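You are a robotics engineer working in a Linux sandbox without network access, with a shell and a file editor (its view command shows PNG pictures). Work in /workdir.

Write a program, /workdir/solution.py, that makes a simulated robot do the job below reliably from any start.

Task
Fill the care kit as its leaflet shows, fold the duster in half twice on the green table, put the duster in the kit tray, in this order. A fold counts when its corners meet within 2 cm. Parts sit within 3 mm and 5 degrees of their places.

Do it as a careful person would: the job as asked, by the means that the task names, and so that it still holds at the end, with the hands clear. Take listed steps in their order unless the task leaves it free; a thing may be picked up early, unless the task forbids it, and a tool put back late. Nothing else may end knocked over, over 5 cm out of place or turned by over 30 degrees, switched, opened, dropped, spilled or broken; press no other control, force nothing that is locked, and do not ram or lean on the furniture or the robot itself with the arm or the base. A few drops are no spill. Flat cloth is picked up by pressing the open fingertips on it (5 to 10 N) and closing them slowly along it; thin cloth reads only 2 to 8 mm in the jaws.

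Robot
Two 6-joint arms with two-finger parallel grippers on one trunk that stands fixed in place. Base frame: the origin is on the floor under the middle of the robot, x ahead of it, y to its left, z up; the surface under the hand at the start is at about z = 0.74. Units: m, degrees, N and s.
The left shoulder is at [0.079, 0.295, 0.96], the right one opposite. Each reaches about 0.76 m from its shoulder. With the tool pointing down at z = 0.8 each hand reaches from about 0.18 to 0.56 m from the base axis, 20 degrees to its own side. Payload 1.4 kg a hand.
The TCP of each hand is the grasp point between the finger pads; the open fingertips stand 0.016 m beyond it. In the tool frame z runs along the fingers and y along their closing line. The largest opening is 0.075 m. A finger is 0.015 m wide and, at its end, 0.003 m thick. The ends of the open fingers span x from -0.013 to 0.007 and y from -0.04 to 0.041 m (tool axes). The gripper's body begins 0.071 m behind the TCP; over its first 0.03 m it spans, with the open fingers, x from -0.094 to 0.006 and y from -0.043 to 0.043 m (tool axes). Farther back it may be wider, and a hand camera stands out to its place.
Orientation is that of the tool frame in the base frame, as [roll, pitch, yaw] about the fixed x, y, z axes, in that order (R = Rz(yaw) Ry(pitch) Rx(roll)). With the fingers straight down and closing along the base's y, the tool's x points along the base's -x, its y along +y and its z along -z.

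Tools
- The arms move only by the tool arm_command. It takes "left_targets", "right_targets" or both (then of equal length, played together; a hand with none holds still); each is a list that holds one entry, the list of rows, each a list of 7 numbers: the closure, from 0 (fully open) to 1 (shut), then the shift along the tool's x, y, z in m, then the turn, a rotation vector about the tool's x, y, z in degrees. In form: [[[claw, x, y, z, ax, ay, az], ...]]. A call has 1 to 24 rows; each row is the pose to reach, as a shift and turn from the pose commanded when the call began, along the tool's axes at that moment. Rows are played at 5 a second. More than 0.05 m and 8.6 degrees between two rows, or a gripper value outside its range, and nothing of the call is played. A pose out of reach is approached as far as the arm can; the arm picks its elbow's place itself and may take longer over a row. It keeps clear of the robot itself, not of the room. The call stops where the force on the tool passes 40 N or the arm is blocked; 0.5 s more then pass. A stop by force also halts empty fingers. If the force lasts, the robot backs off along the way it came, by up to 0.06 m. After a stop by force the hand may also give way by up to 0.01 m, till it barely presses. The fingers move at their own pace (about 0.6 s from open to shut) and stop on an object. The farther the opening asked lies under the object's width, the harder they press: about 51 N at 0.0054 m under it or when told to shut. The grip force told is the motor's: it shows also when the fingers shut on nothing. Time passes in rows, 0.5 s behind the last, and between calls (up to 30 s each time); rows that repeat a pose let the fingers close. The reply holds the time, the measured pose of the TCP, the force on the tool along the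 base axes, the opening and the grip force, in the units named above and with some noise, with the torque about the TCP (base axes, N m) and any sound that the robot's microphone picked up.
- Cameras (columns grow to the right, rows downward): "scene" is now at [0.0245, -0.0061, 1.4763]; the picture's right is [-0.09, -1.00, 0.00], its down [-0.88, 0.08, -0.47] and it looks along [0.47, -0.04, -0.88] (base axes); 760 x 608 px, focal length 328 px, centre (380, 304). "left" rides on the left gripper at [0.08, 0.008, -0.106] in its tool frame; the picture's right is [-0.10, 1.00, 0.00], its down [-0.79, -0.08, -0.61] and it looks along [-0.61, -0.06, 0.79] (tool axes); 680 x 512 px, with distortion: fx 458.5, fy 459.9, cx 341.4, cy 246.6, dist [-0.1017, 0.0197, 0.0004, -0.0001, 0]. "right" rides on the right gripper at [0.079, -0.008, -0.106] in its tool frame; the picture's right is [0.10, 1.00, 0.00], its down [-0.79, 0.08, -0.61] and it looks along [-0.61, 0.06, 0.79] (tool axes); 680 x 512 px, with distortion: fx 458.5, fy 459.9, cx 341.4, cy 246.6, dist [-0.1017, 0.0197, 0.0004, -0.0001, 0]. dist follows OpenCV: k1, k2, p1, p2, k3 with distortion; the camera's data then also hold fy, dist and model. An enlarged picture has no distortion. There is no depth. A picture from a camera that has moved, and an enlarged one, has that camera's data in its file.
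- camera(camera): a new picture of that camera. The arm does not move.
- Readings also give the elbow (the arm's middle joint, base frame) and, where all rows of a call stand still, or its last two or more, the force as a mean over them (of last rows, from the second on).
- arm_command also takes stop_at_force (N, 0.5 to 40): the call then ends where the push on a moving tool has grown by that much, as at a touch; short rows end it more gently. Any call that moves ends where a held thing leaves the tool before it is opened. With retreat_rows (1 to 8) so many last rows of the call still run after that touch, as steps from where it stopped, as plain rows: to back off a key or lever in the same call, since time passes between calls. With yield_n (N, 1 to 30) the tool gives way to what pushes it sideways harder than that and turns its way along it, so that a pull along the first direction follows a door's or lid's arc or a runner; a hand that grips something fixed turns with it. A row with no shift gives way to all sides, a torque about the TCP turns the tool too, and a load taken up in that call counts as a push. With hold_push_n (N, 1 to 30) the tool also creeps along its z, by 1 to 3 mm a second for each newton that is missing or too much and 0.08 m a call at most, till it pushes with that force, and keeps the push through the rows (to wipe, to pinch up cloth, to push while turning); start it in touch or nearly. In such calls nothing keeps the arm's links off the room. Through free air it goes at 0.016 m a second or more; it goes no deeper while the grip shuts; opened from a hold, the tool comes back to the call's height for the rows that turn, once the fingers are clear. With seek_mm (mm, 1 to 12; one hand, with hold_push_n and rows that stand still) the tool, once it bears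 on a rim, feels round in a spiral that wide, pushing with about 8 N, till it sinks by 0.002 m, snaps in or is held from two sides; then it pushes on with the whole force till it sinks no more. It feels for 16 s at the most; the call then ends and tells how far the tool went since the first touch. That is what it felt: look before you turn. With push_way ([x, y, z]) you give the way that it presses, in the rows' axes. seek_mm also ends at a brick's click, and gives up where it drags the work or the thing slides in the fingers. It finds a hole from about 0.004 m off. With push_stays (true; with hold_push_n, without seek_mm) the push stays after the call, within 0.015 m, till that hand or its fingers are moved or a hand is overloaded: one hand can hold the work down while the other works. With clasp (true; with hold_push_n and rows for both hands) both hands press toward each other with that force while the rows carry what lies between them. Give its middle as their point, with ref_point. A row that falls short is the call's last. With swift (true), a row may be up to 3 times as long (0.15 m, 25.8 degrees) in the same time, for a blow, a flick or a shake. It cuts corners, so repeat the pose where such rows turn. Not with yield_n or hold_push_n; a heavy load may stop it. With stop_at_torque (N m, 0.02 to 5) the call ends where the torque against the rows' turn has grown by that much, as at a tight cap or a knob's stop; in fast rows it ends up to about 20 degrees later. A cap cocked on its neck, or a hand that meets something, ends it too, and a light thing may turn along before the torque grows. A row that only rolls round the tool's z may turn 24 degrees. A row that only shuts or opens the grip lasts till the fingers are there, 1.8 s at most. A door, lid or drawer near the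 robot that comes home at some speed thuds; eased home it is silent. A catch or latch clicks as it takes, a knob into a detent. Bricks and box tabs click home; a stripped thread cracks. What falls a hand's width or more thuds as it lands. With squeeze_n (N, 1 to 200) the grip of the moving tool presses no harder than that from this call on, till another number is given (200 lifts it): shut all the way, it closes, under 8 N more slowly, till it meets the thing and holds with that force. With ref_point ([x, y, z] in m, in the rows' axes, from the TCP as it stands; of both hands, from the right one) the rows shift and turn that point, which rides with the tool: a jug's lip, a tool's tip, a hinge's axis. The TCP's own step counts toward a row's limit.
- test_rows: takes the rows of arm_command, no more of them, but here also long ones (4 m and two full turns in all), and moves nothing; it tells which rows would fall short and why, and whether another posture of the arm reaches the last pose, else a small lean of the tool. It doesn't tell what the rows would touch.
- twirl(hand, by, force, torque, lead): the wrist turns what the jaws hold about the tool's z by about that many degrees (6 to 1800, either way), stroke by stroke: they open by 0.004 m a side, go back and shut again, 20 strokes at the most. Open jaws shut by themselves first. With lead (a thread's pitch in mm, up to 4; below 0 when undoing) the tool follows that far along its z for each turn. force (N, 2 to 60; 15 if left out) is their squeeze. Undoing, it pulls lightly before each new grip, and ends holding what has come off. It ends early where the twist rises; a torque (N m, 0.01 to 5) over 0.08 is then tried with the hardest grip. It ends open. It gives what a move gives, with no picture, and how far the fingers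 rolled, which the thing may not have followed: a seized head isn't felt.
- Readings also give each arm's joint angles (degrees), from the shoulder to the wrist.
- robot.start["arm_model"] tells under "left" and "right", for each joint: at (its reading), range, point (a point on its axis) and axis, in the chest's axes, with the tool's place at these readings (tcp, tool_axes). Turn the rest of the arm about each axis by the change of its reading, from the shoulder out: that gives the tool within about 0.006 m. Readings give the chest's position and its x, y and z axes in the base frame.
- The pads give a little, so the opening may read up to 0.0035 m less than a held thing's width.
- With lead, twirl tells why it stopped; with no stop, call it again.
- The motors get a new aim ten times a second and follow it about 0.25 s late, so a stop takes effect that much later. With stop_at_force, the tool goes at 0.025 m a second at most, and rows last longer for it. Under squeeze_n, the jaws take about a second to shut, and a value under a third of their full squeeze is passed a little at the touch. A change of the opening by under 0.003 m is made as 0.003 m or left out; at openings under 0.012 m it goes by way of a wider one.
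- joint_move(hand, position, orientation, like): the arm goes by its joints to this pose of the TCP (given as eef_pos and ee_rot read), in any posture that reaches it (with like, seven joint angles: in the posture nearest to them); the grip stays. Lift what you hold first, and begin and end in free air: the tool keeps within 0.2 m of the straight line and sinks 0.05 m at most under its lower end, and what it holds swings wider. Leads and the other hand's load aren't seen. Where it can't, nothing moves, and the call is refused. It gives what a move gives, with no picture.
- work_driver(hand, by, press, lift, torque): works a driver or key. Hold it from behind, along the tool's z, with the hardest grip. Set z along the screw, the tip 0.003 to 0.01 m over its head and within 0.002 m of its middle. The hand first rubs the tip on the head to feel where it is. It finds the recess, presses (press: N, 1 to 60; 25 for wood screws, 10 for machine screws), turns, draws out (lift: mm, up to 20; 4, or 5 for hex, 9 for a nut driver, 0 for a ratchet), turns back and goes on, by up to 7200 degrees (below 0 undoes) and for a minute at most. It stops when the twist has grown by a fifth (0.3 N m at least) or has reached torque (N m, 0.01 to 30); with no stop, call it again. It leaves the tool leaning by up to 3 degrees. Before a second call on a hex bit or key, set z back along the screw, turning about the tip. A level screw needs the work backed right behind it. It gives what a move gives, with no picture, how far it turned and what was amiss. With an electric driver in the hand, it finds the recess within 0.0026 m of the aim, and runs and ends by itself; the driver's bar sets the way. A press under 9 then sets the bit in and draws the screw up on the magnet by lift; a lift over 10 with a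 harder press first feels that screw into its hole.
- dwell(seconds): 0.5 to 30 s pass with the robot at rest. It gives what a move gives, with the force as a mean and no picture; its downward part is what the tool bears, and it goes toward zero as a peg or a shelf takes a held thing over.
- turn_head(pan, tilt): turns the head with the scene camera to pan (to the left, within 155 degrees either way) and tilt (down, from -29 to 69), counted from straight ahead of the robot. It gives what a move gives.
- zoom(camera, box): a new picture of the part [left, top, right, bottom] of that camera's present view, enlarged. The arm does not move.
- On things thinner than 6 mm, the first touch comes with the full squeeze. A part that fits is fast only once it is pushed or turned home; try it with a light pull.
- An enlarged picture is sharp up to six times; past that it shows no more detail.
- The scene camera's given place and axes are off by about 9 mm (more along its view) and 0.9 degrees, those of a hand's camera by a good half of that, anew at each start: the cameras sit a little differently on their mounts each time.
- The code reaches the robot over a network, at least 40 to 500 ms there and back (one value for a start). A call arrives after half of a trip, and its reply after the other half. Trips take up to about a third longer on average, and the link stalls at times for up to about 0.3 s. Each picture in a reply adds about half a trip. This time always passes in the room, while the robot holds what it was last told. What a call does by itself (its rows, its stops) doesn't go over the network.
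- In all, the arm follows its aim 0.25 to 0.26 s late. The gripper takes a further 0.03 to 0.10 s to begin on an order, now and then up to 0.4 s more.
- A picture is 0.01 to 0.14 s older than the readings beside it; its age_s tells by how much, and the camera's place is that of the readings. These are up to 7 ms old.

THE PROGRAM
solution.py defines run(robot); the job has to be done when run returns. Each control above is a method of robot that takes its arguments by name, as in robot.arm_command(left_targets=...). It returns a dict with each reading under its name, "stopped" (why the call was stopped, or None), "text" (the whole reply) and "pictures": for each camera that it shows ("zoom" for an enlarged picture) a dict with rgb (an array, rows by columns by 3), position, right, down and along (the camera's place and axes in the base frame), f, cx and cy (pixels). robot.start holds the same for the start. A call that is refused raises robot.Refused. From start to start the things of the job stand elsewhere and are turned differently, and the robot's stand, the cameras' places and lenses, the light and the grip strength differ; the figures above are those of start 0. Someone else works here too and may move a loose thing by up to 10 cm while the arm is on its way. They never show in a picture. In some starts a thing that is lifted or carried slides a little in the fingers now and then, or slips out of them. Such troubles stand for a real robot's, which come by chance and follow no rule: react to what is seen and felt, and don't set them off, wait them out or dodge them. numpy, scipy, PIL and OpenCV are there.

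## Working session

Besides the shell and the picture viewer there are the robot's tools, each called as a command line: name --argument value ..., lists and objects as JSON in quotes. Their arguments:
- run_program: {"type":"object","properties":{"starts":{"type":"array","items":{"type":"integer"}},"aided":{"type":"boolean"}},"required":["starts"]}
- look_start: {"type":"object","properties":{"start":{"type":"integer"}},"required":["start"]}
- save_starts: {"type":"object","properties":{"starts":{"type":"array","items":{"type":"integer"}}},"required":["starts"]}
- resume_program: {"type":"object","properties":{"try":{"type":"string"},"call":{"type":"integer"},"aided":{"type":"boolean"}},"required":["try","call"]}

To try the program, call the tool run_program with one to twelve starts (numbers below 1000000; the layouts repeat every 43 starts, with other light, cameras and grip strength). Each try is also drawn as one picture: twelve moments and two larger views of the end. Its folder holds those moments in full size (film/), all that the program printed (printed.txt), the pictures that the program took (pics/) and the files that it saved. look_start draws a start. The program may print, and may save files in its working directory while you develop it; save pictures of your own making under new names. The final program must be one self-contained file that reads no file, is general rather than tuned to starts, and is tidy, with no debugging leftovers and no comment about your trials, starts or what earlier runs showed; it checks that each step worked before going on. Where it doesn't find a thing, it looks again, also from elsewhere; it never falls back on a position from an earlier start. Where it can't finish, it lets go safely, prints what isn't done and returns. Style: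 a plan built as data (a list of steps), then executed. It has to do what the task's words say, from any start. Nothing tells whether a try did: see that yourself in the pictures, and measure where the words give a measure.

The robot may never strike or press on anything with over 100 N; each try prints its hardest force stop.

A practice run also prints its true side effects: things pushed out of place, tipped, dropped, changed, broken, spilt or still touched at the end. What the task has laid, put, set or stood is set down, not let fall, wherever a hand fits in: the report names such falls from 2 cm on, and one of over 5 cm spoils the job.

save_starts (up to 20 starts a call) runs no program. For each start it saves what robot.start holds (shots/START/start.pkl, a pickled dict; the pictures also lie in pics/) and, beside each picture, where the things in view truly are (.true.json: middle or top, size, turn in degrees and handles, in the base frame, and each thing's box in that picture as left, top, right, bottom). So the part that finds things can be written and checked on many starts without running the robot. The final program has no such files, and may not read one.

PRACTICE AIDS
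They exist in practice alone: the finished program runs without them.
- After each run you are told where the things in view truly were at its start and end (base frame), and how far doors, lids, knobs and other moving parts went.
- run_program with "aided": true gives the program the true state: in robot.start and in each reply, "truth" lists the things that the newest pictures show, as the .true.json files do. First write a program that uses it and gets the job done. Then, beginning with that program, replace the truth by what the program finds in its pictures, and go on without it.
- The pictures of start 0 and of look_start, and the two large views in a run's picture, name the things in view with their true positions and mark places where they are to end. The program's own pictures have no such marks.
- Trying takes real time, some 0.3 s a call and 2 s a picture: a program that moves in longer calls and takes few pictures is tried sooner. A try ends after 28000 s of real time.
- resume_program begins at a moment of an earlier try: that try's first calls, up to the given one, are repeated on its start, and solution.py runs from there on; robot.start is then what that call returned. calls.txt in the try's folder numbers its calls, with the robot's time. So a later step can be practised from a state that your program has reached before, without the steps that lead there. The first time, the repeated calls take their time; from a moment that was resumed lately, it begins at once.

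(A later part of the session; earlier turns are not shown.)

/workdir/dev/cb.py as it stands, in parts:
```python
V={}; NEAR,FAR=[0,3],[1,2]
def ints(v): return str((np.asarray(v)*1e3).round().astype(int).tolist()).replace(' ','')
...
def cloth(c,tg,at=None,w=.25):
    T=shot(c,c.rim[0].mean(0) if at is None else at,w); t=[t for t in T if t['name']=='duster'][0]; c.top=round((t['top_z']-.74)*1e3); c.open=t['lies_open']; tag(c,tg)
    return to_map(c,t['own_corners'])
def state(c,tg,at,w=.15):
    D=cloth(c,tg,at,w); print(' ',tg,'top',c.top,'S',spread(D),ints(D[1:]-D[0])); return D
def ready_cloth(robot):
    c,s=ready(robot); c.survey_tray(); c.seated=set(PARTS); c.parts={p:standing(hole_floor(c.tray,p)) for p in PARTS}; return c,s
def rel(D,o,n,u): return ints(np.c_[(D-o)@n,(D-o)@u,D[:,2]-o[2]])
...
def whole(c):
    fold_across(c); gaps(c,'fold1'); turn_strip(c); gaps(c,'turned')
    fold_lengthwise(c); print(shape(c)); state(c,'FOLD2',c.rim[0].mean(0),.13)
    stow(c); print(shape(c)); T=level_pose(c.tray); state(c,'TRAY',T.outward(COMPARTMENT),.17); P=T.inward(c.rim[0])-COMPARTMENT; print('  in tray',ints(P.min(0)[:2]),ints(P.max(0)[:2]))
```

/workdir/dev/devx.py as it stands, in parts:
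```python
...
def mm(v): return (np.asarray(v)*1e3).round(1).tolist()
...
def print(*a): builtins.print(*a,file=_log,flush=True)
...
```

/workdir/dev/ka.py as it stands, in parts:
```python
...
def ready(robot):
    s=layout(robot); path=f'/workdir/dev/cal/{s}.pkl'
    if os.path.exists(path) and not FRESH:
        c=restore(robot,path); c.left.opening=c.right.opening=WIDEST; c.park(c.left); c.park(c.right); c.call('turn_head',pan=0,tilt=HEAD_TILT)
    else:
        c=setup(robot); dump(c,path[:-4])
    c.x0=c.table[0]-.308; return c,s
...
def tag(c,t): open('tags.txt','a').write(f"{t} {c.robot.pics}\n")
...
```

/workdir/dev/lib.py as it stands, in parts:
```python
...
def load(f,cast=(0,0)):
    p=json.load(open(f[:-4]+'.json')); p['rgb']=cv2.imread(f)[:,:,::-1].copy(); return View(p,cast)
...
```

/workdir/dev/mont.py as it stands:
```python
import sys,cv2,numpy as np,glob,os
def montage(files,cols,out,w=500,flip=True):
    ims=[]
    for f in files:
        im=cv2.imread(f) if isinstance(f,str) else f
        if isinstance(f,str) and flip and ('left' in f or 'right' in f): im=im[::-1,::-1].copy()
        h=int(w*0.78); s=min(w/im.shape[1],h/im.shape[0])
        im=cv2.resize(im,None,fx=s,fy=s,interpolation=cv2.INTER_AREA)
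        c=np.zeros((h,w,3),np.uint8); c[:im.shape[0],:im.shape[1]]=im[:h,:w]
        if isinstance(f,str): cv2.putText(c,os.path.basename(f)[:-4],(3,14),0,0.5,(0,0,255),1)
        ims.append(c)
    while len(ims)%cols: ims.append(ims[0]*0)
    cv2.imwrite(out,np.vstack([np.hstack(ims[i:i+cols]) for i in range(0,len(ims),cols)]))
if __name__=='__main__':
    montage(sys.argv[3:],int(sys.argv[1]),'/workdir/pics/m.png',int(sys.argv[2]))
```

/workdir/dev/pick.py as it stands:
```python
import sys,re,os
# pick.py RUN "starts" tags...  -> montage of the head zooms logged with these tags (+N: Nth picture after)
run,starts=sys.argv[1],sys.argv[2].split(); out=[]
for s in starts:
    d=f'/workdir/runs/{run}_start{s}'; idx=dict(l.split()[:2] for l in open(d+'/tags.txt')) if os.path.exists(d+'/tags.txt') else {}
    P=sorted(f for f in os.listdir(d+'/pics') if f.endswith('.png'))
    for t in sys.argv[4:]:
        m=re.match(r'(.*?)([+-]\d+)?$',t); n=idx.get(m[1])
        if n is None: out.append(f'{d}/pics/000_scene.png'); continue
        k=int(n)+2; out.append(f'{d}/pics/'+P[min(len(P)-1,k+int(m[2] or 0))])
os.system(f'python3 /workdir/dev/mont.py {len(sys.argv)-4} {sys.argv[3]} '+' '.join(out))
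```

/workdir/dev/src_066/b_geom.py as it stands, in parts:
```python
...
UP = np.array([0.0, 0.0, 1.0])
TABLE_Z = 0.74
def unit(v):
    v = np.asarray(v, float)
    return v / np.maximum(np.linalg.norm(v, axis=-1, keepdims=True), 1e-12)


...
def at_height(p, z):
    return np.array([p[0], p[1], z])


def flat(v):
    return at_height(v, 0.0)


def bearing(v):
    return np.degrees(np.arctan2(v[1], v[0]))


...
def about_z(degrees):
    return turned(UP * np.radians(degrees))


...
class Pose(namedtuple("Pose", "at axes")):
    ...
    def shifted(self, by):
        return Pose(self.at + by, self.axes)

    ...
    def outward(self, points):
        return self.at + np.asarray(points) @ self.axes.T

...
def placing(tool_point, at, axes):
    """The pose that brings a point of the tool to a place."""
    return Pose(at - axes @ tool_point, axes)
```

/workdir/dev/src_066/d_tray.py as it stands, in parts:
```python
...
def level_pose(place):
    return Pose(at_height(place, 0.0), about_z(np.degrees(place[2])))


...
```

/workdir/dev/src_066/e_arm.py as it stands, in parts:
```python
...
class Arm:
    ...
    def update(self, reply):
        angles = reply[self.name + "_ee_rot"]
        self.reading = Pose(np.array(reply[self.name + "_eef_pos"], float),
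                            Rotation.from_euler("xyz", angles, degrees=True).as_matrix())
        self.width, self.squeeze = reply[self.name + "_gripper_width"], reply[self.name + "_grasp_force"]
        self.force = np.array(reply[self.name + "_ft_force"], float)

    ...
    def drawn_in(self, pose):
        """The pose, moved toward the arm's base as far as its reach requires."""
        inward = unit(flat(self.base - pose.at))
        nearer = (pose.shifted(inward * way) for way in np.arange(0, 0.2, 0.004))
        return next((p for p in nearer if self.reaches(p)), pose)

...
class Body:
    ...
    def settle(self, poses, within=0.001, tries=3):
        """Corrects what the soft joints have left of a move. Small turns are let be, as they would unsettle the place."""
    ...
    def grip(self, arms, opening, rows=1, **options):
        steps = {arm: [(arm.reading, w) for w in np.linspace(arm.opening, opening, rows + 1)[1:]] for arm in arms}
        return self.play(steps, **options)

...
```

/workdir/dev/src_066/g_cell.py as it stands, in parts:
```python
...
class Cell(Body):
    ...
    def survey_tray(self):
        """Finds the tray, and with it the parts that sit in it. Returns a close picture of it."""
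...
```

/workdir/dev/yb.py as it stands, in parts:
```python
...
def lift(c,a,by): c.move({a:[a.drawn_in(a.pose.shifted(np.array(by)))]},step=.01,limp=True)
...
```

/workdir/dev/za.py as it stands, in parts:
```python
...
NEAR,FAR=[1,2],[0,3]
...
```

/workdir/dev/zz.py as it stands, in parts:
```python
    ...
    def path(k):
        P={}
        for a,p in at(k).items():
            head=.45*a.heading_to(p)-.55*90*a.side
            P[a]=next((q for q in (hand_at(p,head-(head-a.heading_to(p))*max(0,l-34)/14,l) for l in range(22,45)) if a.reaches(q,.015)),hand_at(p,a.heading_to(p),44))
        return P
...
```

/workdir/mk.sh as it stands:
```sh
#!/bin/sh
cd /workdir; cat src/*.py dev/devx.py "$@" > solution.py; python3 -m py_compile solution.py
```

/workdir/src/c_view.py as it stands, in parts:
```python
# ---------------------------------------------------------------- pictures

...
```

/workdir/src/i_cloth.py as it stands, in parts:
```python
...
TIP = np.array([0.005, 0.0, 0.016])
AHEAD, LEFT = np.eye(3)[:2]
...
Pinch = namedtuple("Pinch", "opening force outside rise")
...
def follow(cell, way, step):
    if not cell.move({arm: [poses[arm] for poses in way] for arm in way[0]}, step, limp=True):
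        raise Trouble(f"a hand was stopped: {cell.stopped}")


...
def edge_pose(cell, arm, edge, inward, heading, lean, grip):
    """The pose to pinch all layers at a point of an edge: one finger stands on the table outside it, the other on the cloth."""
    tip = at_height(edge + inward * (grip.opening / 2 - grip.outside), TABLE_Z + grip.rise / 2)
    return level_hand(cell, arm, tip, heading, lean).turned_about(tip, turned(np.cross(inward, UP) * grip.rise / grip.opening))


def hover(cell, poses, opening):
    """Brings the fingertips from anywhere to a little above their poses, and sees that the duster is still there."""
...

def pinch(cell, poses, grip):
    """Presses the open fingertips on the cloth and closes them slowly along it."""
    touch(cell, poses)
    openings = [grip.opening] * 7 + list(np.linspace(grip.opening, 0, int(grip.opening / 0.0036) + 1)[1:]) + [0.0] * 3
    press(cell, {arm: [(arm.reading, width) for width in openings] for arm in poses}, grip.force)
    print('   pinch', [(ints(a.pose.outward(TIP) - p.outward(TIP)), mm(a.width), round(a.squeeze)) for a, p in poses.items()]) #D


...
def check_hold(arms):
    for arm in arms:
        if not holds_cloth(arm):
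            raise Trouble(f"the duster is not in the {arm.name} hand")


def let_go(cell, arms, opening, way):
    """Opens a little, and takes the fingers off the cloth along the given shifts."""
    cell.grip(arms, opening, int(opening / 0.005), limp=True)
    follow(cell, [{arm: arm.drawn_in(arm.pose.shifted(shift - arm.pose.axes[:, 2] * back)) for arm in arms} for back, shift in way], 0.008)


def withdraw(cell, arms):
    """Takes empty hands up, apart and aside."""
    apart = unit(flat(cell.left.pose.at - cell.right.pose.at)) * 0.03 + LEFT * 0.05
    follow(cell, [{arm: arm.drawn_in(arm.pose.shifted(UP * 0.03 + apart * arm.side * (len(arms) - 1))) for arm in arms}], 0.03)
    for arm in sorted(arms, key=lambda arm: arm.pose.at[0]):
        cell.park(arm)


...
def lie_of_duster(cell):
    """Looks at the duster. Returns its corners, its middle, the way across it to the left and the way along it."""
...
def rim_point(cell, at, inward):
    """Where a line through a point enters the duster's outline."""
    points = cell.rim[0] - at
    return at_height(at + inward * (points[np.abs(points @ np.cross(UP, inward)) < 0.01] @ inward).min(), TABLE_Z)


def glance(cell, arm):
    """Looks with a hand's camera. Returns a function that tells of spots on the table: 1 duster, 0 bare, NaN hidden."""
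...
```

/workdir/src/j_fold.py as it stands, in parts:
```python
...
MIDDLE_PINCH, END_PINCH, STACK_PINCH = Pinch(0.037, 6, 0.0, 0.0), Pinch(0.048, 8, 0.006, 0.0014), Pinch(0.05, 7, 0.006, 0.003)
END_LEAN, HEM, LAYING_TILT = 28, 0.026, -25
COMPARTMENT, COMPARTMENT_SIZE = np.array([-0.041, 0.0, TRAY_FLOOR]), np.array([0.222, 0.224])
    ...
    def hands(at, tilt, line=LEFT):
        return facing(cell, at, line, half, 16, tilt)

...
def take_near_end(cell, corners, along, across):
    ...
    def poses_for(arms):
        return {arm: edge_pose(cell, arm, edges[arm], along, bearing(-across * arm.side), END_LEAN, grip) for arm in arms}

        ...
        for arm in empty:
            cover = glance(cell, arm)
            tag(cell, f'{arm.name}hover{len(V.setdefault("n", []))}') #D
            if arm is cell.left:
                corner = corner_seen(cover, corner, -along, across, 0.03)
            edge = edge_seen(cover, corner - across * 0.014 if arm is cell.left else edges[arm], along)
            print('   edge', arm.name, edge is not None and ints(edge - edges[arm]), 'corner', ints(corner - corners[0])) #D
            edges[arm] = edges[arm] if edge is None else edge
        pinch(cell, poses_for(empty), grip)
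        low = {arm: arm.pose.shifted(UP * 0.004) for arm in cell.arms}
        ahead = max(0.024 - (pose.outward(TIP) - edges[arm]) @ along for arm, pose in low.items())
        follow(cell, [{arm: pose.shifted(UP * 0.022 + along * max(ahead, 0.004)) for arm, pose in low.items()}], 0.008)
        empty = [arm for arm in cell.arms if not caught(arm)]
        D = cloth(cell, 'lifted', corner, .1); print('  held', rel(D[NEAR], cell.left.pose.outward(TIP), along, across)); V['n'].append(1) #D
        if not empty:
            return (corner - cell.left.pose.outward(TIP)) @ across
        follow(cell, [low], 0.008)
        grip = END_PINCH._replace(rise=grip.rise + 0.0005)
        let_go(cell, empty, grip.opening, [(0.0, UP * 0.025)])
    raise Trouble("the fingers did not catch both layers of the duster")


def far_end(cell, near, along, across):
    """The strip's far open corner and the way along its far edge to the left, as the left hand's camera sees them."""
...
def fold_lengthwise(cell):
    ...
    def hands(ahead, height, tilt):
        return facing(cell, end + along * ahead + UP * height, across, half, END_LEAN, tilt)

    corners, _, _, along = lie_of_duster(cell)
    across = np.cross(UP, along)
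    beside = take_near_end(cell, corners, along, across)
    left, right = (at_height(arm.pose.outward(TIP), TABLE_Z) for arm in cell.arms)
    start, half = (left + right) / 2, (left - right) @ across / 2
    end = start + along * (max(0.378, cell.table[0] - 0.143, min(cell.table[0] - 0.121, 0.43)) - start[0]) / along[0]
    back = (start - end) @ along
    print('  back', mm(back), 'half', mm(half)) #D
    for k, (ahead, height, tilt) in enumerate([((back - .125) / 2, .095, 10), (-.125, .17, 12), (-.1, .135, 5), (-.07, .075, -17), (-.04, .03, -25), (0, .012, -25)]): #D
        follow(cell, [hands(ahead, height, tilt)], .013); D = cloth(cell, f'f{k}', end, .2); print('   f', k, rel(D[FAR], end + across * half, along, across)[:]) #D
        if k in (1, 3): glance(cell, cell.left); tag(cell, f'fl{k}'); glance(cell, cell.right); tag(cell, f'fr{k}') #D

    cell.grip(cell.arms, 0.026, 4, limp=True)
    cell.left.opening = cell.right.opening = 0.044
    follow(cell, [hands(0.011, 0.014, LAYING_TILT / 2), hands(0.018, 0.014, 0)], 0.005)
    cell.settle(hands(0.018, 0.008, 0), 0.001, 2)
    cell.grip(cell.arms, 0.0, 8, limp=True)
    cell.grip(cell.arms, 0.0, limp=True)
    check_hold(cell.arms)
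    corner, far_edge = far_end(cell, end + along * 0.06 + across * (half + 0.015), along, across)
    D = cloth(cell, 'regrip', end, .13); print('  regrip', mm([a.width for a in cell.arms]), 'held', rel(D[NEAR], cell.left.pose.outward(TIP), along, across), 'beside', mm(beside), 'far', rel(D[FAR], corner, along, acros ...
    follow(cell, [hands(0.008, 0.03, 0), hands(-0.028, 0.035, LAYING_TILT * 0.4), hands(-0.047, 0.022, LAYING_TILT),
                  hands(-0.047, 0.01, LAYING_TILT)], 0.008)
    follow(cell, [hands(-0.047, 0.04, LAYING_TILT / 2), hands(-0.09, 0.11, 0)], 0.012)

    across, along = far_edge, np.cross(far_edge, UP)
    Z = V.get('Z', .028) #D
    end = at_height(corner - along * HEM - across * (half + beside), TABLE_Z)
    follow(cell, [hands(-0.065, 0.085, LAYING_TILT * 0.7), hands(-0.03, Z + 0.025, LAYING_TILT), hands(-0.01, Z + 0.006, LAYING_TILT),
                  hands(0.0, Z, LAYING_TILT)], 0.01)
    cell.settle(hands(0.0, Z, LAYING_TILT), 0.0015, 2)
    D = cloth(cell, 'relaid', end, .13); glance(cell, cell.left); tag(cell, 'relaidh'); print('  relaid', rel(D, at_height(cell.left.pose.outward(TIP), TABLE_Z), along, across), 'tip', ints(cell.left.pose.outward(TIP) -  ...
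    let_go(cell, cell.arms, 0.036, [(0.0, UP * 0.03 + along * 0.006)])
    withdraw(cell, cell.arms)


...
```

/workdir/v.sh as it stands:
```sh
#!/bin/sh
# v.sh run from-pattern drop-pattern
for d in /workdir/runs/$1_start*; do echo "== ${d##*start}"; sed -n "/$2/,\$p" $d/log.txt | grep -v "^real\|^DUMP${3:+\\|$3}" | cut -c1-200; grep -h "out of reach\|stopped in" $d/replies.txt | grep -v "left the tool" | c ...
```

run_program --starts '[14,28,10,22,0,9]' --aided true

```text
start 14: the program ran to its end; ended at 214 s after 134 calls; force stops 0; side effects: none; picture: runs/070_start14/film.png
truly, at the start (base frame, m): polish tin middle [0.423, 0.418, 0.755], turned 28.0 degrees; oil bottle middle [0.679, 0.383, 0.779], turned -144.0 degrees; buffing brush middle [0.544, 0.39, 0.759], turned 39.0 degrees; filler stick middle [0.738, 0.304, 0.765], turned 170.0 degrees; filler stick middle [0.523, 0.318, 0.765], turned 159.0 degrees; duster middle [0.537, 0.109, 0.74], its own corners [[0.358, 0.264, 0.741], [0.383, -0.058, 0.741], [0.705, -0.04, 0.741], [0.68, 0.282, 0.741]], 100% lying open; green table top [0.635, 0.03, 0.74], turned -90.0 degrees; kit tray top [0.489, -0.236, 0.745], turned -90.0 degrees; kit tray middle [0.53, -0.236, 0.753], turned -90.0 degrees
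truly, at the end (base frame, m): polish tin middle [0.423, 0.418, 0.755], turned 28.0 degrees; oil bottle middle [0.679, 0.383, 0.779], turned -144.0 degrees; buffing brush middle [0.544, 0.39, 0.759], turned 39.0 degrees; filler stick middle [0.738, 0.304, 0.765], turned 170.0 degrees; filler stick middle [0.523, 0.318, 0.765], turned 159.0 degrees; duster middle [0.44, -0.216, 0.755], its own corners [[0.478, -0.141, 0.749], [0.431, -0.122, 0.784], [0.435, -0.124, 0.784], [0.475, -0.137, 0.749]], 24% lying open; green table top [0.635, 0.03, 0.74], turned -90.0 degrees; kit tray top [0.489, -0.236, 0.745], turned -90.0 degrees

start 28: the program ran to its end; ended at 225 s after 143 calls; force stops 0; side effects: none; picture: runs/070_start28/film.png
truly, at the start (base frame, m): polish tin middle [0.632, 0.287, 0.755], turned 166.0 degrees; oil bottle middle [0.336, 0.251, 0.779], turned -75.0 degrees; buffing brush middle [0.282, 0.401, 0.759], turned -177.0 degrees; filler stick middle [0.551, 0.331, 0.765], turned 133.0 degrees; filler stick middle [0.334, 0.373, 0.765], turned -18.0 degrees; duster middle [0.435, 0.049, 0.74], its own corners [[0.238, 0.181, 0.741], [0.303, -0.136, 0.741], [0.621, -0.077, 0.741], [0.556, 0.239, 0.741]], 100% lying open; green table top [0.535, -0.02, 0.74], turned -90.0 degrees; kit tray top [0.389, -0.286, 0.745], turned -90.0 degrees; kit tray middle [0.43, -0.286, 0.753], turned -90.0 degrees
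truly, at the end (base frame, m): polish tin middle [0.632, 0.287, 0.755], turned 166.0 degrees; oil bottle middle [0.336, 0.251, 0.779], turned -75.0 degrees; buffing brush middle [0.282, 0.401, 0.759], turned -177.0 degrees; filler stick middle [0.551, 0.331, 0.765], turned 133.0 degrees; filler stick middle [0.334, 0.373, 0.765], turned -18.0 degrees; duster middle [0.374, -0.291, 0.751], its own corners [[0.445, -0.21, 0.75], [0.432, -0.202, 0.746], [0.437, -0.207, 0.746], [0.446, -0.213, 0.748]], 24% lying open; green table top [0.535, -0.02, 0.74], turned -90.0 degrees; kit tray top [0.389, -0.286, 0.745], turned -90.0 degrees

start 10: the program ran to its end; ended at 232 s after 141 calls; force stops 0; side effects: none; picture: runs/070_start10/film.png
truly, at the start (base frame, m): polish tin middle [0.428, 0.342, 0.755], turned -80.0 degrees; oil bottle middle [0.648, 0.422, 0.779], turned -50.0 degrees; buffing brush middle [0.514, 0.308, 0.759], turned -131.0 degrees; filler stick middle [0.561, 0.388, 0.765], turned 73.0 degrees; filler stick middle [0.338, 0.396, 0.765], turned 82.0 degrees; duster middle [0.489, 0.084, 0.74], its own corners [[0.312, 0.242, 0.741], [0.333, -0.081, 0.741], [0.655, -0.067, 0.741], [0.635, 0.256, 0.741]], 100% lying open; green table top [0.585, 0.03, 0.74], turned -90.0 degrees; kit tray top [0.439, -0.236, 0.745], turned -90.0 degrees; kit tray middle [0.48, -0.236, 0.753], turned -90.0 degrees
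truly, at the end (base frame, m): polish tin middle [0.428, 0.342, 0.755], turned -80.0 degrees; oil bottle middle [0.648, 0.422, 0.779], turned -50.0 degrees; buffing brush middle [0.514, 0.308, 0.759], turned -131.0 degrees; filler stick middle [0.561, 0.388, 0.765], turned 73.0 degrees; filler stick middle [0.338, 0.396, 0.765], turned 82.0 degrees; duster middle [0.393, -0.217, 0.756], its own corners [[0.386, -0.127, 0.764], [0.4, -0.125, 0.76], [0.385, -0.124, 0.772], [0.416, -0.131, 0.774]], 23% lying open; green table top [0.585, 0.03, 0.74], turned -90.0 degrees; kit tray top [0.439, -0.236, 0.745], turned -90.0 degrees

start 22: the program ran to its end; ended at 209 s after 139 calls; force stops 0; side effects: none; picture: runs/070_start22/film.png
truly, at the start (base frame, m): polish tin middle [0.339, 0.359, 0.755], turned -154.0 degrees; oil bottle middle [0.567, 0.349, 0.779], turned 108.0 degrees; buffing brush middle [0.57, 0.228, 0.759], turned -84.0 degrees; filler stick middle [0.458, 0.405, 0.765], turned 178.0 degrees; filler stick middle [0.417, 0.304, 0.765], turned 162.0 degrees; duster middle [0.378, 0.077, 0.74], its own corners [[0.201, 0.235, 0.741], [0.221, -0.088, 0.741], [0.544, -0.074, 0.741], [0.524, 0.248, 0.741]], 100% lying open; green table top [0.485, 0.03, 0.74], turned -90.0 degrees; kit tray top [0.339, -0.236, 0.745], turned -90.0 degrees; kit tray middle [0.38, -0.236, 0.753], turned -90.0 degrees; care kit leaflet middle [0.682, -0.091, 0.873], turned -87.0 degrees
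truly, at the end (base frame, m): polish tin middle [0.339, 0.359, 0.755], turned -154.0 degrees; oil bottle middle [0.567, 0.349, 0.779], turned 108.0 degrees; buffing brush middle [0.57, 0.228, 0.759], turned -84.0 degrees; filler stick middle [0.458, 0.405, 0.765], turned 178.0 degrees; filler stick middle [0.417, 0.304, 0.765], turned 162.0 degrees; duster middle [0.276, -0.224, 0.756], its own corners [[0.291, -0.124, 0.77], [0.301, -0.124, 0.747], [0.303, -0.126, 0.747], [0.298, -0.125, 0.76]], 24% lying open; green table top [0.485, 0.03, 0.74], turned -90.0 degrees; kit tray top [0.339, -0.236, 0.745], turned -90.0 degrees

start 0: the program ran to its end; ended at 254 s after 145 calls; force stops 0; side effects: none; picture: runs/070_start0/film.png
truly, at the start (base frame, m): polish tin middle [0.356, 0.335, 0.755], turned 120.0 degrees; oil bottle middle [0.445, 0.283, 0.779], turned 68.0 degrees; buffing brush middle [0.637, 0.288, 0.759], turned 42.0 degrees; filler stick middle [0.701, 0.227, 0.765], turned -64.0 degrees; filler stick middle [0.264, 0.264, 0.765], turned -78.0 degrees; duster middle [0.423, 0.032, 0.74], its own corners [[0.253, 0.196, 0.741], [0.262, -0.128, 0.741], [0.585, -0.125, 0.741], [0.576, 0.198, 0.741]], 100% lying open; green table top [0.535, -0.02, 0.74], turned -90.0 degrees; kit tray top [0.389, -0.286, 0.745], turned -90.0 degrees; kit tray middle [0.43, -0.286, 0.753], turned -90.0 degrees
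truly, at the end (base frame, m): polish tin middle [0.356, 0.335, 0.755], turned 120.0 degrees; oil bottle middle [0.445, 0.283, 0.779], turned 68.0 degrees; buffing brush middle [0.637, 0.288, 0.759], turned 42.0 degrees; filler stick middle [0.701, 0.227, 0.765], turned -64.0 degrees; filler stick middle [0.264, 0.264, 0.765], turned -78.0 degrees; duster middle [0.36, -0.306, 0.755], its own corners [[0.441, -0.222, 0.748], [0.426, -0.26, 0.746], [0.439, -0.269, 0.746], [0.438, -0.231, 0.746]], 24% lying open; green table top [0.535, -0.02, 0.74], turned -90.0 degrees; kit tray top [0.389, -0.286, 0.745], turned -90.0 degrees

start 9: the program ran to its end; ended at 238 s after 136 calls; force stops 0; side effects: none; picture: runs/070_start9/film.png
truly, at the start (base frame, m): polish tin middle [0.685, 0.394, 0.755], turned -11.0 degrees; oil bottle middle [0.376, 0.381, 0.779], turned -39.0 degrees; buffing brush middle [0.436, 0.351, 0.759], turned -90.0 degrees; filler stick middle [0.611, 0.43, 0.765], turned 170.0 degrees; filler stick middle [0.433, 0.45, 0.765], turned 130.0 degrees; duster middle [0.51, 0.149, 0.74], its own corners [[0.331, 0.304, 0.741], [0.356, -0.019, 0.741], [0.679, 0.001, 0.741], [0.653, 0.323, 0.741]], 100% lying open; green table top [0.585, 0.08, 0.74], turned -90.0 degrees; kit tray top [0.439, -0.186, 0.745], turned -90.0 degrees; kit tray middle [0.48, -0.186, 0.753], turned -90.0 degrees
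truly, at the end (base frame, m): polish tin middle [0.685, 0.394, 0.755], turned -11.0 degrees; oil bottle middle [0.376, 0.381, 0.779], turned -39.0 degrees; buffing brush middle [0.436, 0.351, 0.759], turned -90.0 degrees; filler stick middle [0.611, 0.43, 0.765], turned 170.0 degrees; filler stick middle [0.433, 0.45, 0.765], turned 130.0 degrees; duster middle [0.411, -0.192, 0.75], its own corners [[0.481, -0.113, 0.749], [0.468, -0.1, 0.746], [0.47, -0.105, 0.746], [0.484, -0.116, 0.747]], 26% lying open; green table top [0.585, 0.08, 0.74], turned -90.0 degrees; kit tray top [0.439, -0.186, 0.745], turned -90.0 degrees
```

```bash
cd /workdir && ./v.sh 070 '^V' 'bare\|edge \|left behind\|far edge\|^sides' | cut -c1-150 | sed 's/ sides.*//' ; python3 dev/pick.py 070 "14 28 10 22 0 9" 250 FOLD2 nip nipped up across TRAY
```

```text
== 0
V {'mode': 'C', 'H': 0.26}
   pinch [('[4,-2,0]', 1.8, 47), ('[2,0,-2]', 1.8, 45)]
fold1 GAPS [-4,-7] [1,-4] angle -89
turned GAPS [2,-5] [5,0] angle -3
   pinch [('[6,-6,-1]', 3.5, 32), ('[7,8,-1]', 3.0, 42)]
  held [[-1,12,1],[-1,8,5]]
  back -117.2 half 60.4
   f 0 [[125,9,1],[125,13,2]]
   f 1 [[55,8,1],[55,11,2]]
   f 2 [[55,8,1],[55,11,2]]
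   f 3 [[55,8,1],[55,11,2]]
   f 4 [[55,8,1],[55,11,2]]
   f 5 [[58,6,1],[59,10,2]]
  regrip [2.0, 2.0] held [[2,15,12],[2,11,12]] beside 15.6 far [[4,-4,0],[3,0,1]] at 59.5 skew 2.9
  relaid [[7,14,36],[33,-12,1],[34,-11,2],[7,10,34]] tip [-1,1,26] tilt -21
  FOLD2 top 42 S 24.3 [[3,-24,-2],[4,-23,-1],[3,-7,-2]]
   pinch [('[3,5,-2]', 2.5, 51)]
  nipped top 39 S 19.3 [[3,-19,-2],[3,-18,-1],[3,-3,-2]]
  up top 297 S 31.2 [[-15,-25,-11],[0,-27,-2],[-2,2,-6]]
  across top 302 S 30.4 [[-15,-24,-11],[0,-26,-2],[-4,3,-6]]
  laid top 65 S 41.2 [[-16,-32,-2],[-2,-41,-2],[-4,-5,-2]]
  TRAY top 58 S 47.1 [[-14,-38,-2],[-1,-47,-2],[-3,-9,-2]]
  in tray [-103,-127] [67,61]
== 10
V {'mode': 'B', 'H': 0.07}
   pinch [('[4,0,1]', 1.9, 58), ('[0,1,-2]', 1.9, 59)]
fold1 GAPS [-3,-7] [0,-6] angle -90
turned GAPS [4,-4] [6,1] angle -2
   pinch [('[9,-7,0]', 4.1, 17), ('[7,8,-2]', 2.6, 58)]
  held [[0,13,2],[0,8,3]]
  back -94.4 half 58.2
   f 0 [[132,13,1],[116,38,1]]
   f 1 [[50,-3,1],[32,22,1]]
   f 2 [[50,-3,1],[34,21,1]]
   f 3 [[50,-3,1],[34,21,1]]
   f 4 [[50,-3,1],[34,21,1]]
   f 5 [[53,-2,1],[37,22,1]]
  regrip [1.9, 2.2] held [[1,14,11],[2,2,15]] beside 17.5 far [[5,-21,0],[-12,2,0]] at 53.8 skew 5.2
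  relaid [[7,14,39],[25,-3,1],[8,25,1],[8,1,43]] tip [3,0,30] tilt -23
  FOLD2 top 30 S 33.0 [[7,-20,-10],[-12,7,-10],[15,-8,1]]
   pinch [('[4,1,-2]', 3.3, 14)]
  nipped top 28 S 34.9 [[6,-20,-11],[-13,7,-11],[15,-10,1]]
  up top 90 S 36.9 [[13,-12,-16],[-11,10,-16],[21,-2,-2]]
  across top 102 S 36.2 [[12,0,-27],[-4,7,-31],[28,7,-14]]
  laid top 51 S 31.9 [[14,3,-4],[-1,4,7],[30,-3,10]]
  TRAY top 62 S 31.9 [[14,2,-4],[-1,3,8],[30,-4,10]]
  in tray [-106,-95] [69,107]
== 14
V {'mode': 'A', 'H': 0.12}
   pinch [('[3,0,-1]', 1.8, 56), ('[3,4,-3]', 1.9, 21)]
fold1 GAPS [-3,-7] [-1,-6] angle -90
turned GAPS [3,-5] [9,0] angle -5
   pinch [('[9,-5,-2]', 4.6, 9), ('[10,9,-2]', 4.2, 7)]
  held [[1,12,1],[0,7,3]]
  back -94.5 half 61.4
   f 0 [[139,-2,1],[140,-2,2]]
   f 1 [[57,4,1],[58,3,2]]
   f 2 [[57,4,1],[58,3,2]]
   f 3 [[57,4,1],[58,3,2]]
   f 4 [[57,4,1],[58,3,2]]
   f 5 [[59,3,1],[60,2,1]]
  regrip [1.8, 1.9] held [[2,14,12],[3,10,11]] beside 15.8 far [[3,0,0],[4,-1,0]] at 57.9 skew 1.6
  relaid [[2,11,41],[28,16,1],[30,15,1],[2,7,40]] tip [0,0,29] tilt -6
  FOLD2 top 23 S 7.5 [[2,1,-4],[4,0,-4],[4,-6,-2]]
   pinch [('[0,1,-3]', 1.9, 17)]
  nipped top 20 S 10.6 [[0,3,-4],[2,2,-4],[3,-7,-2]]
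  up top 129 S 16.4 [[2,9,-3],[4,9,-3],[5,-7,-1]]
  across top 145 S 70.3 [[-48,41,-31],[-45,40,-31],[-4,5,-1]]
  laid top 47 S 61.9 [[-47,20,35],[-43,17,35],[-3,4,0]]
  TRAY top 49 S 61.6 [[-47,19,35],[-43,17,35],[-3,4,0]]
  in tray [-99,-82] [62,108]
== 22
V {'mode': 'C', 'H': 0.12}
   pinch [('[4,-1,2]', 1.7, 56), ('[3,2,0]', 1.7, 57)]
fold1 GAPS [-3,-5] [2,-5] angle -89
turned GAPS [2,-4] [5,2] angle -4
   pinch [('[7,-6,1]', 3.0, 47), ('[9,9,-1]', 3.0, 38)]
  held [[-1,17,-2],[0,12,-1]]
  back -111.5 half 57.9
   f 0 [[128,10,1],[129,13,2]]
   f 1 [[55,15,1],[57,18,2]]
   f 2 [[54,15,1],[56,18,2]]
   f 3 [[54,15,1],[56,18,2]]
   f 4 [[54,15,1],[56,18,2]]
   f 5 [[58,14,1],[60,17,2]]
  regrip [1.7, 2.0] held [[2,19,14],[2,15,12]] beside 17.2 far [[-2,0,0],[1,2,1]] at 73.2 skew 0.0
  relaid [[9,21,42],[26,3,1],[27,4,2],[8,16,39]] tip [2,-1,29] tilt -23
  FOLD2 top 20 S 21.3 [[2,-21,-3],[3,-21,-2],[4,-7,-1]]
   pinch [('[2,3,-2]', 4.0, 16)]
  nipped top 33 S 19.5 [[3,-17,-3],[3,-19,-3],[4,-7,-1]]
  up top 147 S 21.6 [[7,-19,-2],[8,-20,-2],[5,-8,0]]
  across top 156 S 18.2 [[3,-12,-10],[5,-16,-7],[4,-9,-4]]
  laid top 68 S 26.1 [[10,-1,-23],[12,-3,-23],[7,-1,-9]]
  TRAY top 61 S 26.0 [[10,0,-23],[12,-2,-23],[7,-1,-10]]
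  in tray [-141,-100] [47,108]
== 28
V {'mode': 'A', 'H': 0.07, 'turn': 15}
   pinch [('[3,0,1]', 1.8, 60), ('[0,0,-2]', 1.7, 60)]
fold1 GAPS [-3,-7] [0,-6] angle -89
turned GAPS [4,-5] [7,0] angle -4
   pinch [('[4,-4,-1]', 7.1, 29), ('[4,5,-2]', 4.4, 7)]
  held [[-1,14,-2],[-3,10,15]]
  back -120.2 half 61.0
   f 0 [[122,17,1],[123,20,2]]
   f 1 [[51,18,1],[52,20,2]]
   f 2 [[51,18,1],[52,21,2]]
   f 3 [[51,18,1],[52,21,2]]
   f 4 [[51,18,1],[52,21,2]]
   f 5 [[51,18,1],[52,20,2]]
  regrip [1.8, 1.9] held [[1,11,14],[2,6,13]] beside 15.6 far [[1,-1,0],[2,2,1]] at 62.2 skew 4.4
  relaid [[7,12,42],[23,12,1],[24,13,2],[7,7,40]] tip [2,-1,30] tilt -23
  FOLD2 top 21 S 7.3 [[-3,-2,-4],[-3,-1,-3],[4,-3,-2]]
   pinch [('[1,5,-2]', 2.8, 13)]
  nipped top 44 S 8.3 [[-3,1,-4],[-2,1,-4],[4,-3,-2]]
  up top 100 S 10.2 [[-4,2,-3],[-3,1,-3],[4,-4,-1]]
  across top 108 S 17.1 [[-12,10,-6],[-8,6,-6],[1,-1,-4]]
  laid top 48 S 17.8 [[-14,10,-4],[-9,5,-4],[0,-1,-3]]
  TRAY top 44 S 17.9 [[-13,8,-4],[-8,3,-4],[1,-3,-2]]
  in tray [-93,-104] [72,82]
== 9
V {'mode': 'C', 'H': 0.07}
   pinch [('[2,0,0]', 1.8, 58), ('[0,4,-1]', 1.6, 58)]
fold1 GAPS [-4,-6] [0,-7] angle -90
turned GAPS [3,-5] [7,0] angle -5
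   pinch [('[9,-4,0]', 3.4, 36), ('[7,8,-2]', 3.0, 40)]
  held [[-2,16,0],[-2,11,3]]
  back -93.4 half 57.7
   f 0 [[135,10,1],[138,13,2]]
   f 1 [[49,8,1],[52,10,2]]
   f 2 [[48,9,1],[51,11,2]]
   f 3 [[48,9,1],[51,11,2]]
   f 4 [[48,9,1],[51,11,2]]
   f 5 [[53,7,1],[57,10,2]]
  regrip [1.8, 1.8] held [[-1,14,15],[1,12,13]] beside 17.4 far [[-2,1,0],[1,3,1]] at 60.1 skew 3.6
  relaid [[4,13,41],[22,20,1],[25,21,2],[4,11,39]] tip [0,0,27] tilt -15
  FOLD2 top 29 S 14.2 [[-7,5,-2],[-4,6,-1],[4,-4,-1]]
   pinch [('[3,6,-3]', 2.9, 28)]
  nipped top 30 S 15.8 [[-5,12,-2],[-4,12,-2],[4,-1,-1]]
  up top 91 S 16.7 [[-6,13,-2],[-6,11,-2],[3,-1,-1]]
  across top 105 S 22.8 [[-11,16,-4],[-10,11,-4],[3,-2,-3]]
  laid top 45 S 22.7 [[-12,15,-3],[-10,10,-3],[3,-2,-2]]
  TRAY top 43 S 22.6 [[-13,13,-3],[-11,8,-3],[3,-3,-2]]
  in tray [-100,-97] [64,84]
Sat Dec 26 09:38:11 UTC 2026
```

View /workdir/pics/m.png

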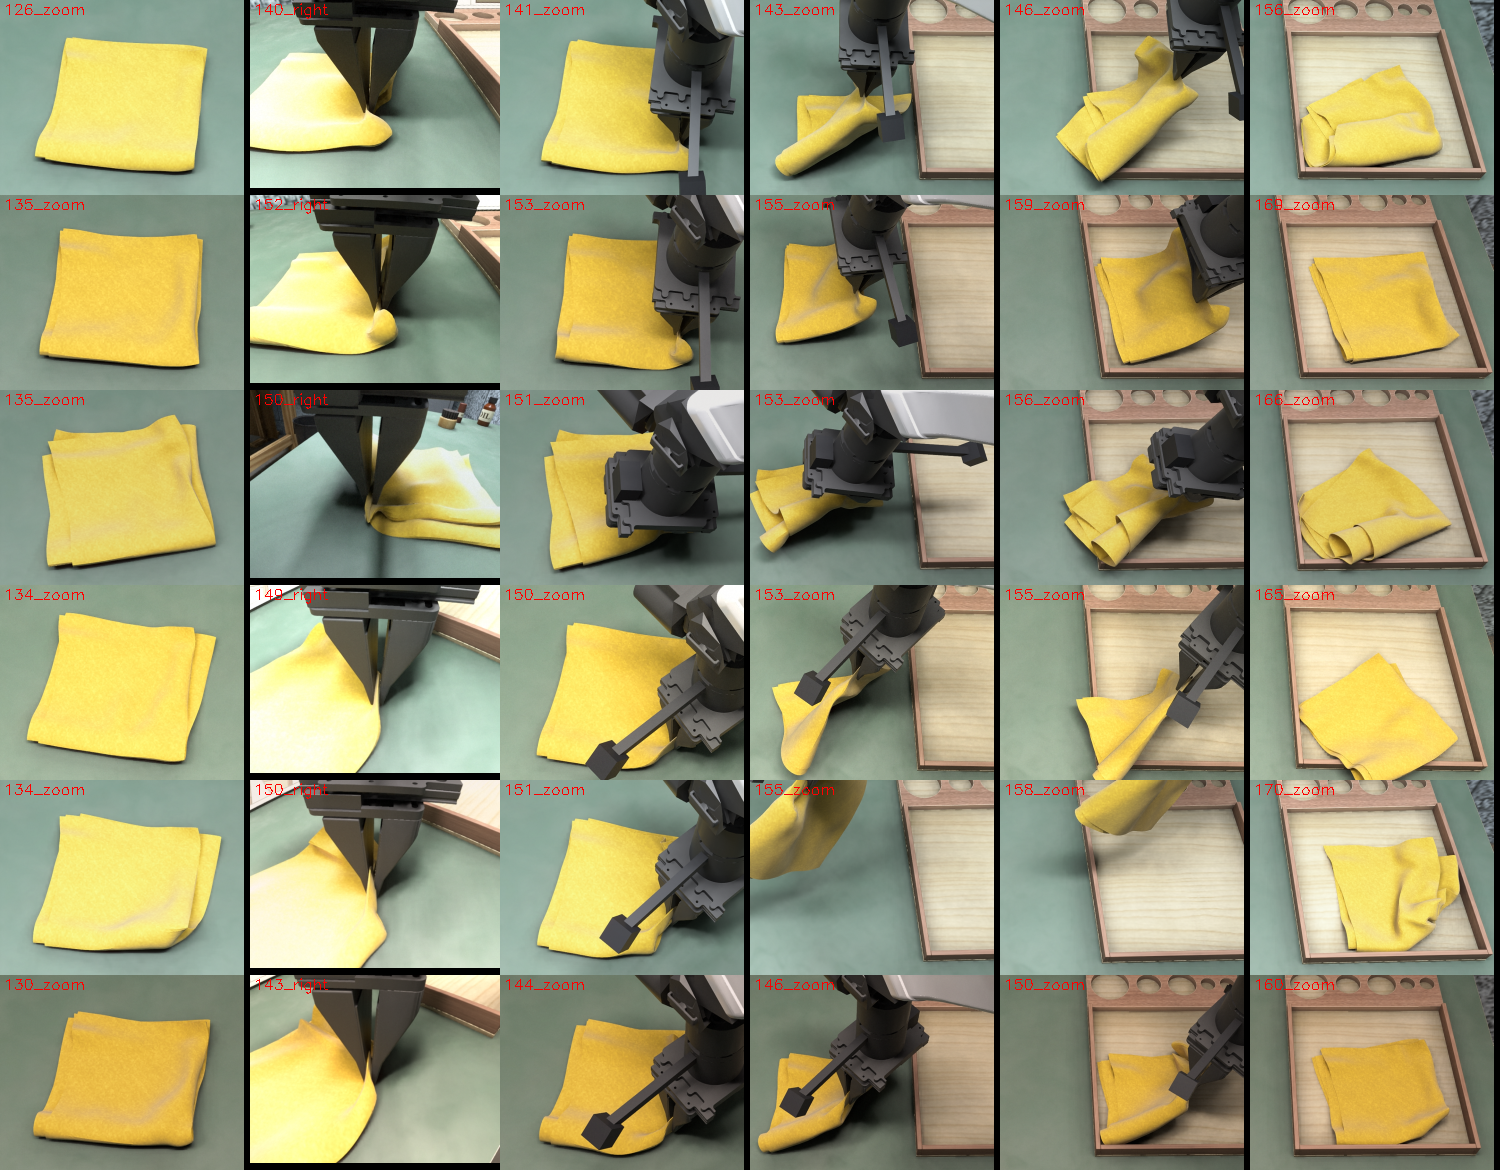

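```bash
cd /workdir && python3 dev/pick.py 070 "10 14 0" 375 turned f0 fl1 fr1
```

```text
(no output)
```

View /workdir/pics/m.png

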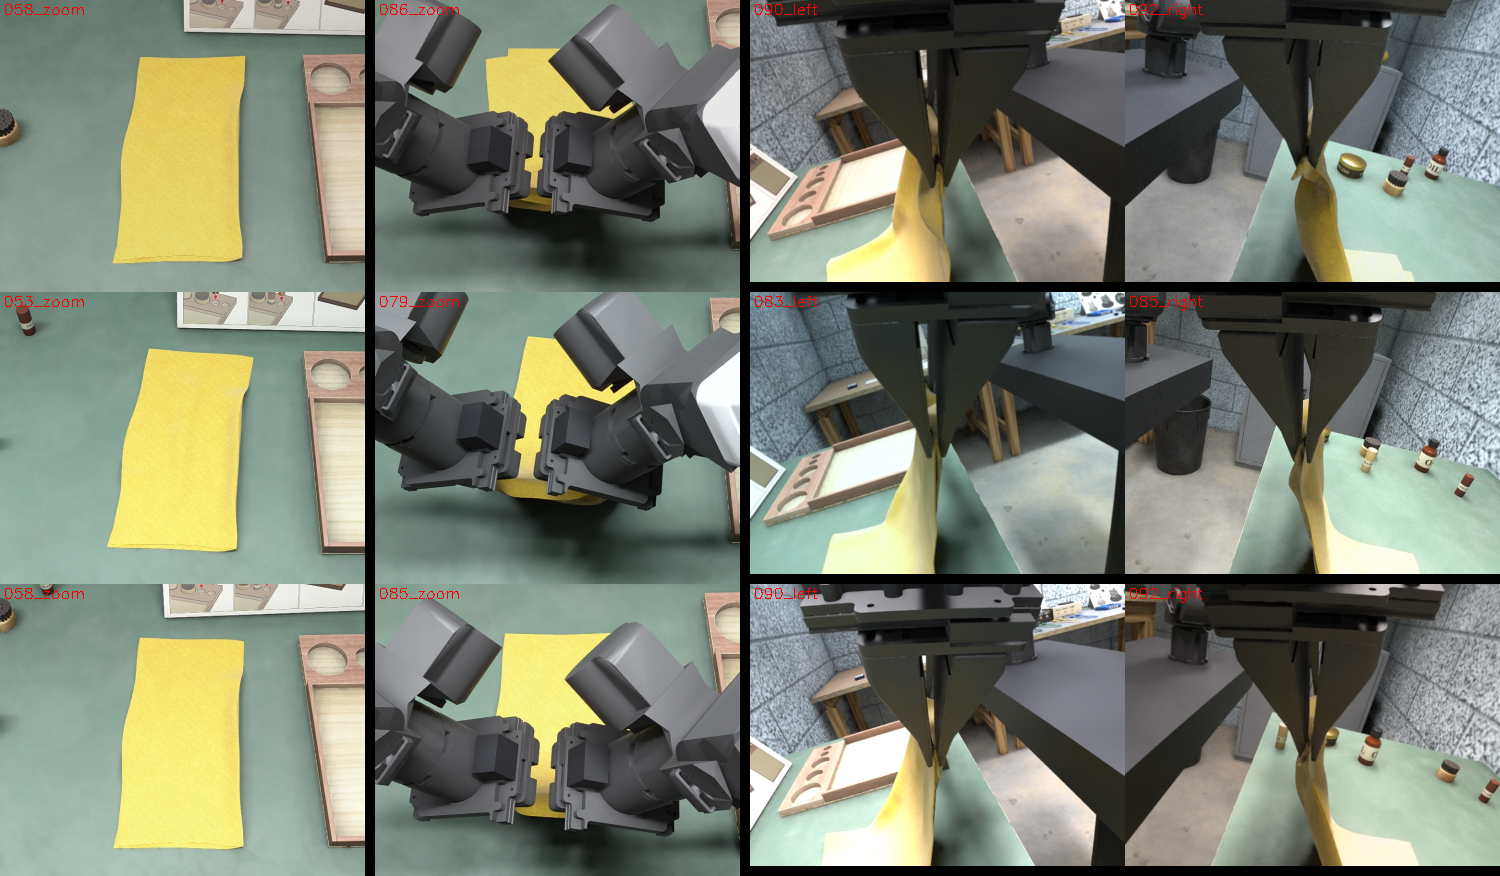

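```bash
cd /workdir
python3 - <<'E'
p='/workdir/src/j_fold.py'; s=open(p).read()
a=s.index("    print('  back', mm(back)"); b=s.index("    cell.grip(cell.arms, 0.026, 4, limp=True)")
s=s[:a]+"""    follow(cell, [hands((back - 0.125) / 2, 0.095, 10), hands(-0.125, 0.17, 12)], 0.015)
    follow(cell, [hands(-0.1, 0.135, 5), hands(-0.07, 0.075, LAYING_TILT * 0.7), hands(-0.04, 0.03, LAYING_TILT),
                  hands(-0.015, 0.016, LAYING_TILT), hands(0.0, 0.012, LAYING_TILT)], 0.012)

"""+s[b:]
a=s.index("    corner, far_edge = far_end(cell, end + along * 0.06"); b=s.index("    cell.settle(hands(0.0, Z, LAYING_TILT)")
s=s[:a]+"""    D = cloth(cell, 'regrip', end, .13); print('  regrip', mm([a.width for a in cell.arms]), 'held', rel(D[NEAR], cell.left.pose.outward(TIP), along, across), 'beside', mm(beside), 'far', rel(D[FAR], end + across * half, along, across)) #D
    follow(cell, [hands(0.008, 0.03, 0), hands(-0.028, 0.035, LAYING_TILT * 0.4), hands(-0.047, 0.022, LAYING_TILT),
                  hands(-0.047, 0.01, LAYING_TILT)], 0.008)
    D = cloth(cell, 'bent', end, .13); print('  bent', rel(D[FAR], end + across * half, along, across)) #D
    if V.get('lift'): follow(cell, [hands(-0.047, 0.04, LAYING_TILT / 2), hands(-0.09, 0.11, 0), hands(-0.05, 0.08, 0)], 0.012) #D
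    else: follow(cell, [hands(-0.047, 0.04, LAYING_TILT / 2)], 0.012) #D
    follow(cell, [hands(-0.01, 0.05, 0)], 0.012)

    corner, far_edge = far_end(cell, end + along * 0.06 + across * (half + 0.015), along, across)
    D = cloth(cell, 'look', end, .13); print('  look', rel(D[FAR], end + across * half, along, across), 'seen', rel(corner[None], end + across * half, along, across), 'skew', round(bearing(far_edge) - bearing(across), 1)) #D
    across, along = far_edge, np.cross(far_edge, UP)
    Z = V.get('Z', .028) #D
    end = at_height(corner - along * HEM - across * (half + beside - 0.007), TABLE_Z)
    follow(cell, [hands(-0.03, Z + 0.022, LAYING_TILT / 2), hands(-0.01, Z + 0.006, LAYING_TILT), hands(0.0, Z, LAYING_TILT)], 0.01)
"""+s[b:]
s=s.replace("END_LEAN, HEM, LAYING_TILT = 28, 0.026, -25","END_LEAN, HEM, LAYING_TILT = 28, 0.032, -25")
s=s.replace("""        pinch(cell, poses_for(empty), grip)
""","""        pinch(cell, poses_for(empty), grip, along * V.get('adv', 0))
        D = cloth(cell, 'pinched', corner + along * .16, .25); print('  pinched far', ints((D[2] - D[1])[:2]), 'moved', ints((D[1] - corners[3])[:2])) #D
""")
s=s.replace("print('  held', rel(D[NEAR], cell.left.pose.outward(TIP), along, across));","print('  held', rel(D[NEAR], cell.left.pose.outward(TIP), along, across), 'far', ints((D[2] - D[1])[:2]));")
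open(p,'w').write(s)
p='/workdir/src/i_cloth.py'; s=open(p).read()
s=s.replace("def pinch(cell, poses, grip):","def pinch(cell, poses, grip, advance=np.zeros(3)):")
s=s.replace("[(arm.reading, width) for width in openings]","[(arm.reading.shifted(advance * (grip.opening - width)), width) for width in openings]")
open(p,'w').write(s)
p='/workdir/dev/ka.py'; s=open(p).read()
s=s.replace("path=f'/workdir/dev/cal/{s}.pkl'","path=f'/workdir/dev/cal/{s}_{robot.start[\"pictures\"][\"left\"][\"f\"]:.1f}_{robot.start[\"pictures\"][\"right\"][\"f\"]:.1f}.pkl'")
open(p,'w').write(s)
import pickle,os,glob
for f in glob.glob('/workdir/dev/cal/*.pkl'):
    n=os.path.basename(f)[:-4]
    if '_' in n: continue
    P=pickle.load(open(f'/workdir/shots/{n}/start.pkl','rb'))['pictures']; new=f"/workdir/dev/cal/{n}_{P['left']['f']:.1f}_{P['right']['f']:.1f}.pkl"; os.rename(f,new); print(new)
E
cat > dev/cc.py <<'E'
def stow(cell):
    cell.survey_tray(); arm,tray=cell.right,level_pose(cell.tray)
    corners,middle,across,_=lie_of_duster(cell); along=np.cross(across,UP); H=V['H']; grip=Pinch(V.get('w',.046),7,.008,.003)
    inward=unit(along*V.get('diag',1)+across); at=corners[1]+along*V.get('off',0); head=bearing(inward)-90; lean=0
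    pose=edge_pose(cell,arm,rim_point(cell,at,inward),inward,head,lean,grip)
    hover(cell,{arm:pose},grip.opening); pinch(cell,{arm:pose},grip,inward*V.get('adv2',0)); check_hold([arm])
    glance(cell,arm); tag(cell,'nip'); state(cell,'nipped',middle,.13)
    pose=arm.pose; tip=pose.outward(TIP); turn=bearing(tray.axes[:,0])-bearing(along)
    goal=tray.outward(COMPARTMENT+(.016,.004,0))+about_z(turn)@flat(tip-middle); d=tray.axes[:,1]
    def hand(p,extra=0): return {arm:arm.drawn_in(placing(TIP,p,about_z(turn+extra)@pose.axes))}
    T=V.get('turn',0); over=goal+d*.8*H+UP*(H-.005)
    follow(cell,[{arm:pose.shifted(UP*.02)},hand(tip+UP*H*.8-d*.01),hand(tip+UP*H-d*.03,T*.5)],.008)
    state(cell,'up',tray.outward(COMPARTMENT+LEFT*.17),.17)
    follow(cell,[hand((tip+UP*H+over)/2,T),hand(over,T)],.008)
    state(cell,'across',tray.outward(COMPARTMENT+LEFT*.07),.17)
    follow(cell,[hand(goal+d*(.8*h-.006)+UP*h,T*h/H) for h in (.035,.016,.008)],.008)
    let_go(cell,[arm],.03,[(.012,UP*0),(.05,UP*0)]); withdraw(cell,[arm])
def experiment(robot):
    c,s=ready_cloth(robot)
    V.update({14:dict(adv=.5,H=.055,adv2=.5),28:dict(adv=.5,lift=1,H=.07,turn=-10),10:dict(adv=.5,H=.055,turn=10),22:dict(adv=.25,H=.055,off=.015),0:dict(adv=.5,H=.07,adv2=.5,off=.015),9:dict(adv=.25,lift=1,H=.045)}[s]); print('V',V)
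    whole(c)
E
./mk.sh dev/ka.py dev/cb.py dev/cc.py
```

```text
/workdir/dev/cal/28_458.5_458.5.pkl
/workdir/dev/cal/10_458.5_458.5.pkl
/workdir/dev/cal/0_458.5_458.5.pkl
/workdir/dev/cal/9_458.5_458.5.pkl
/workdir/dev/cal/14_458.5_458.5.pkl
/workdir/dev/cal/22_458.5_458.5.pkl
```

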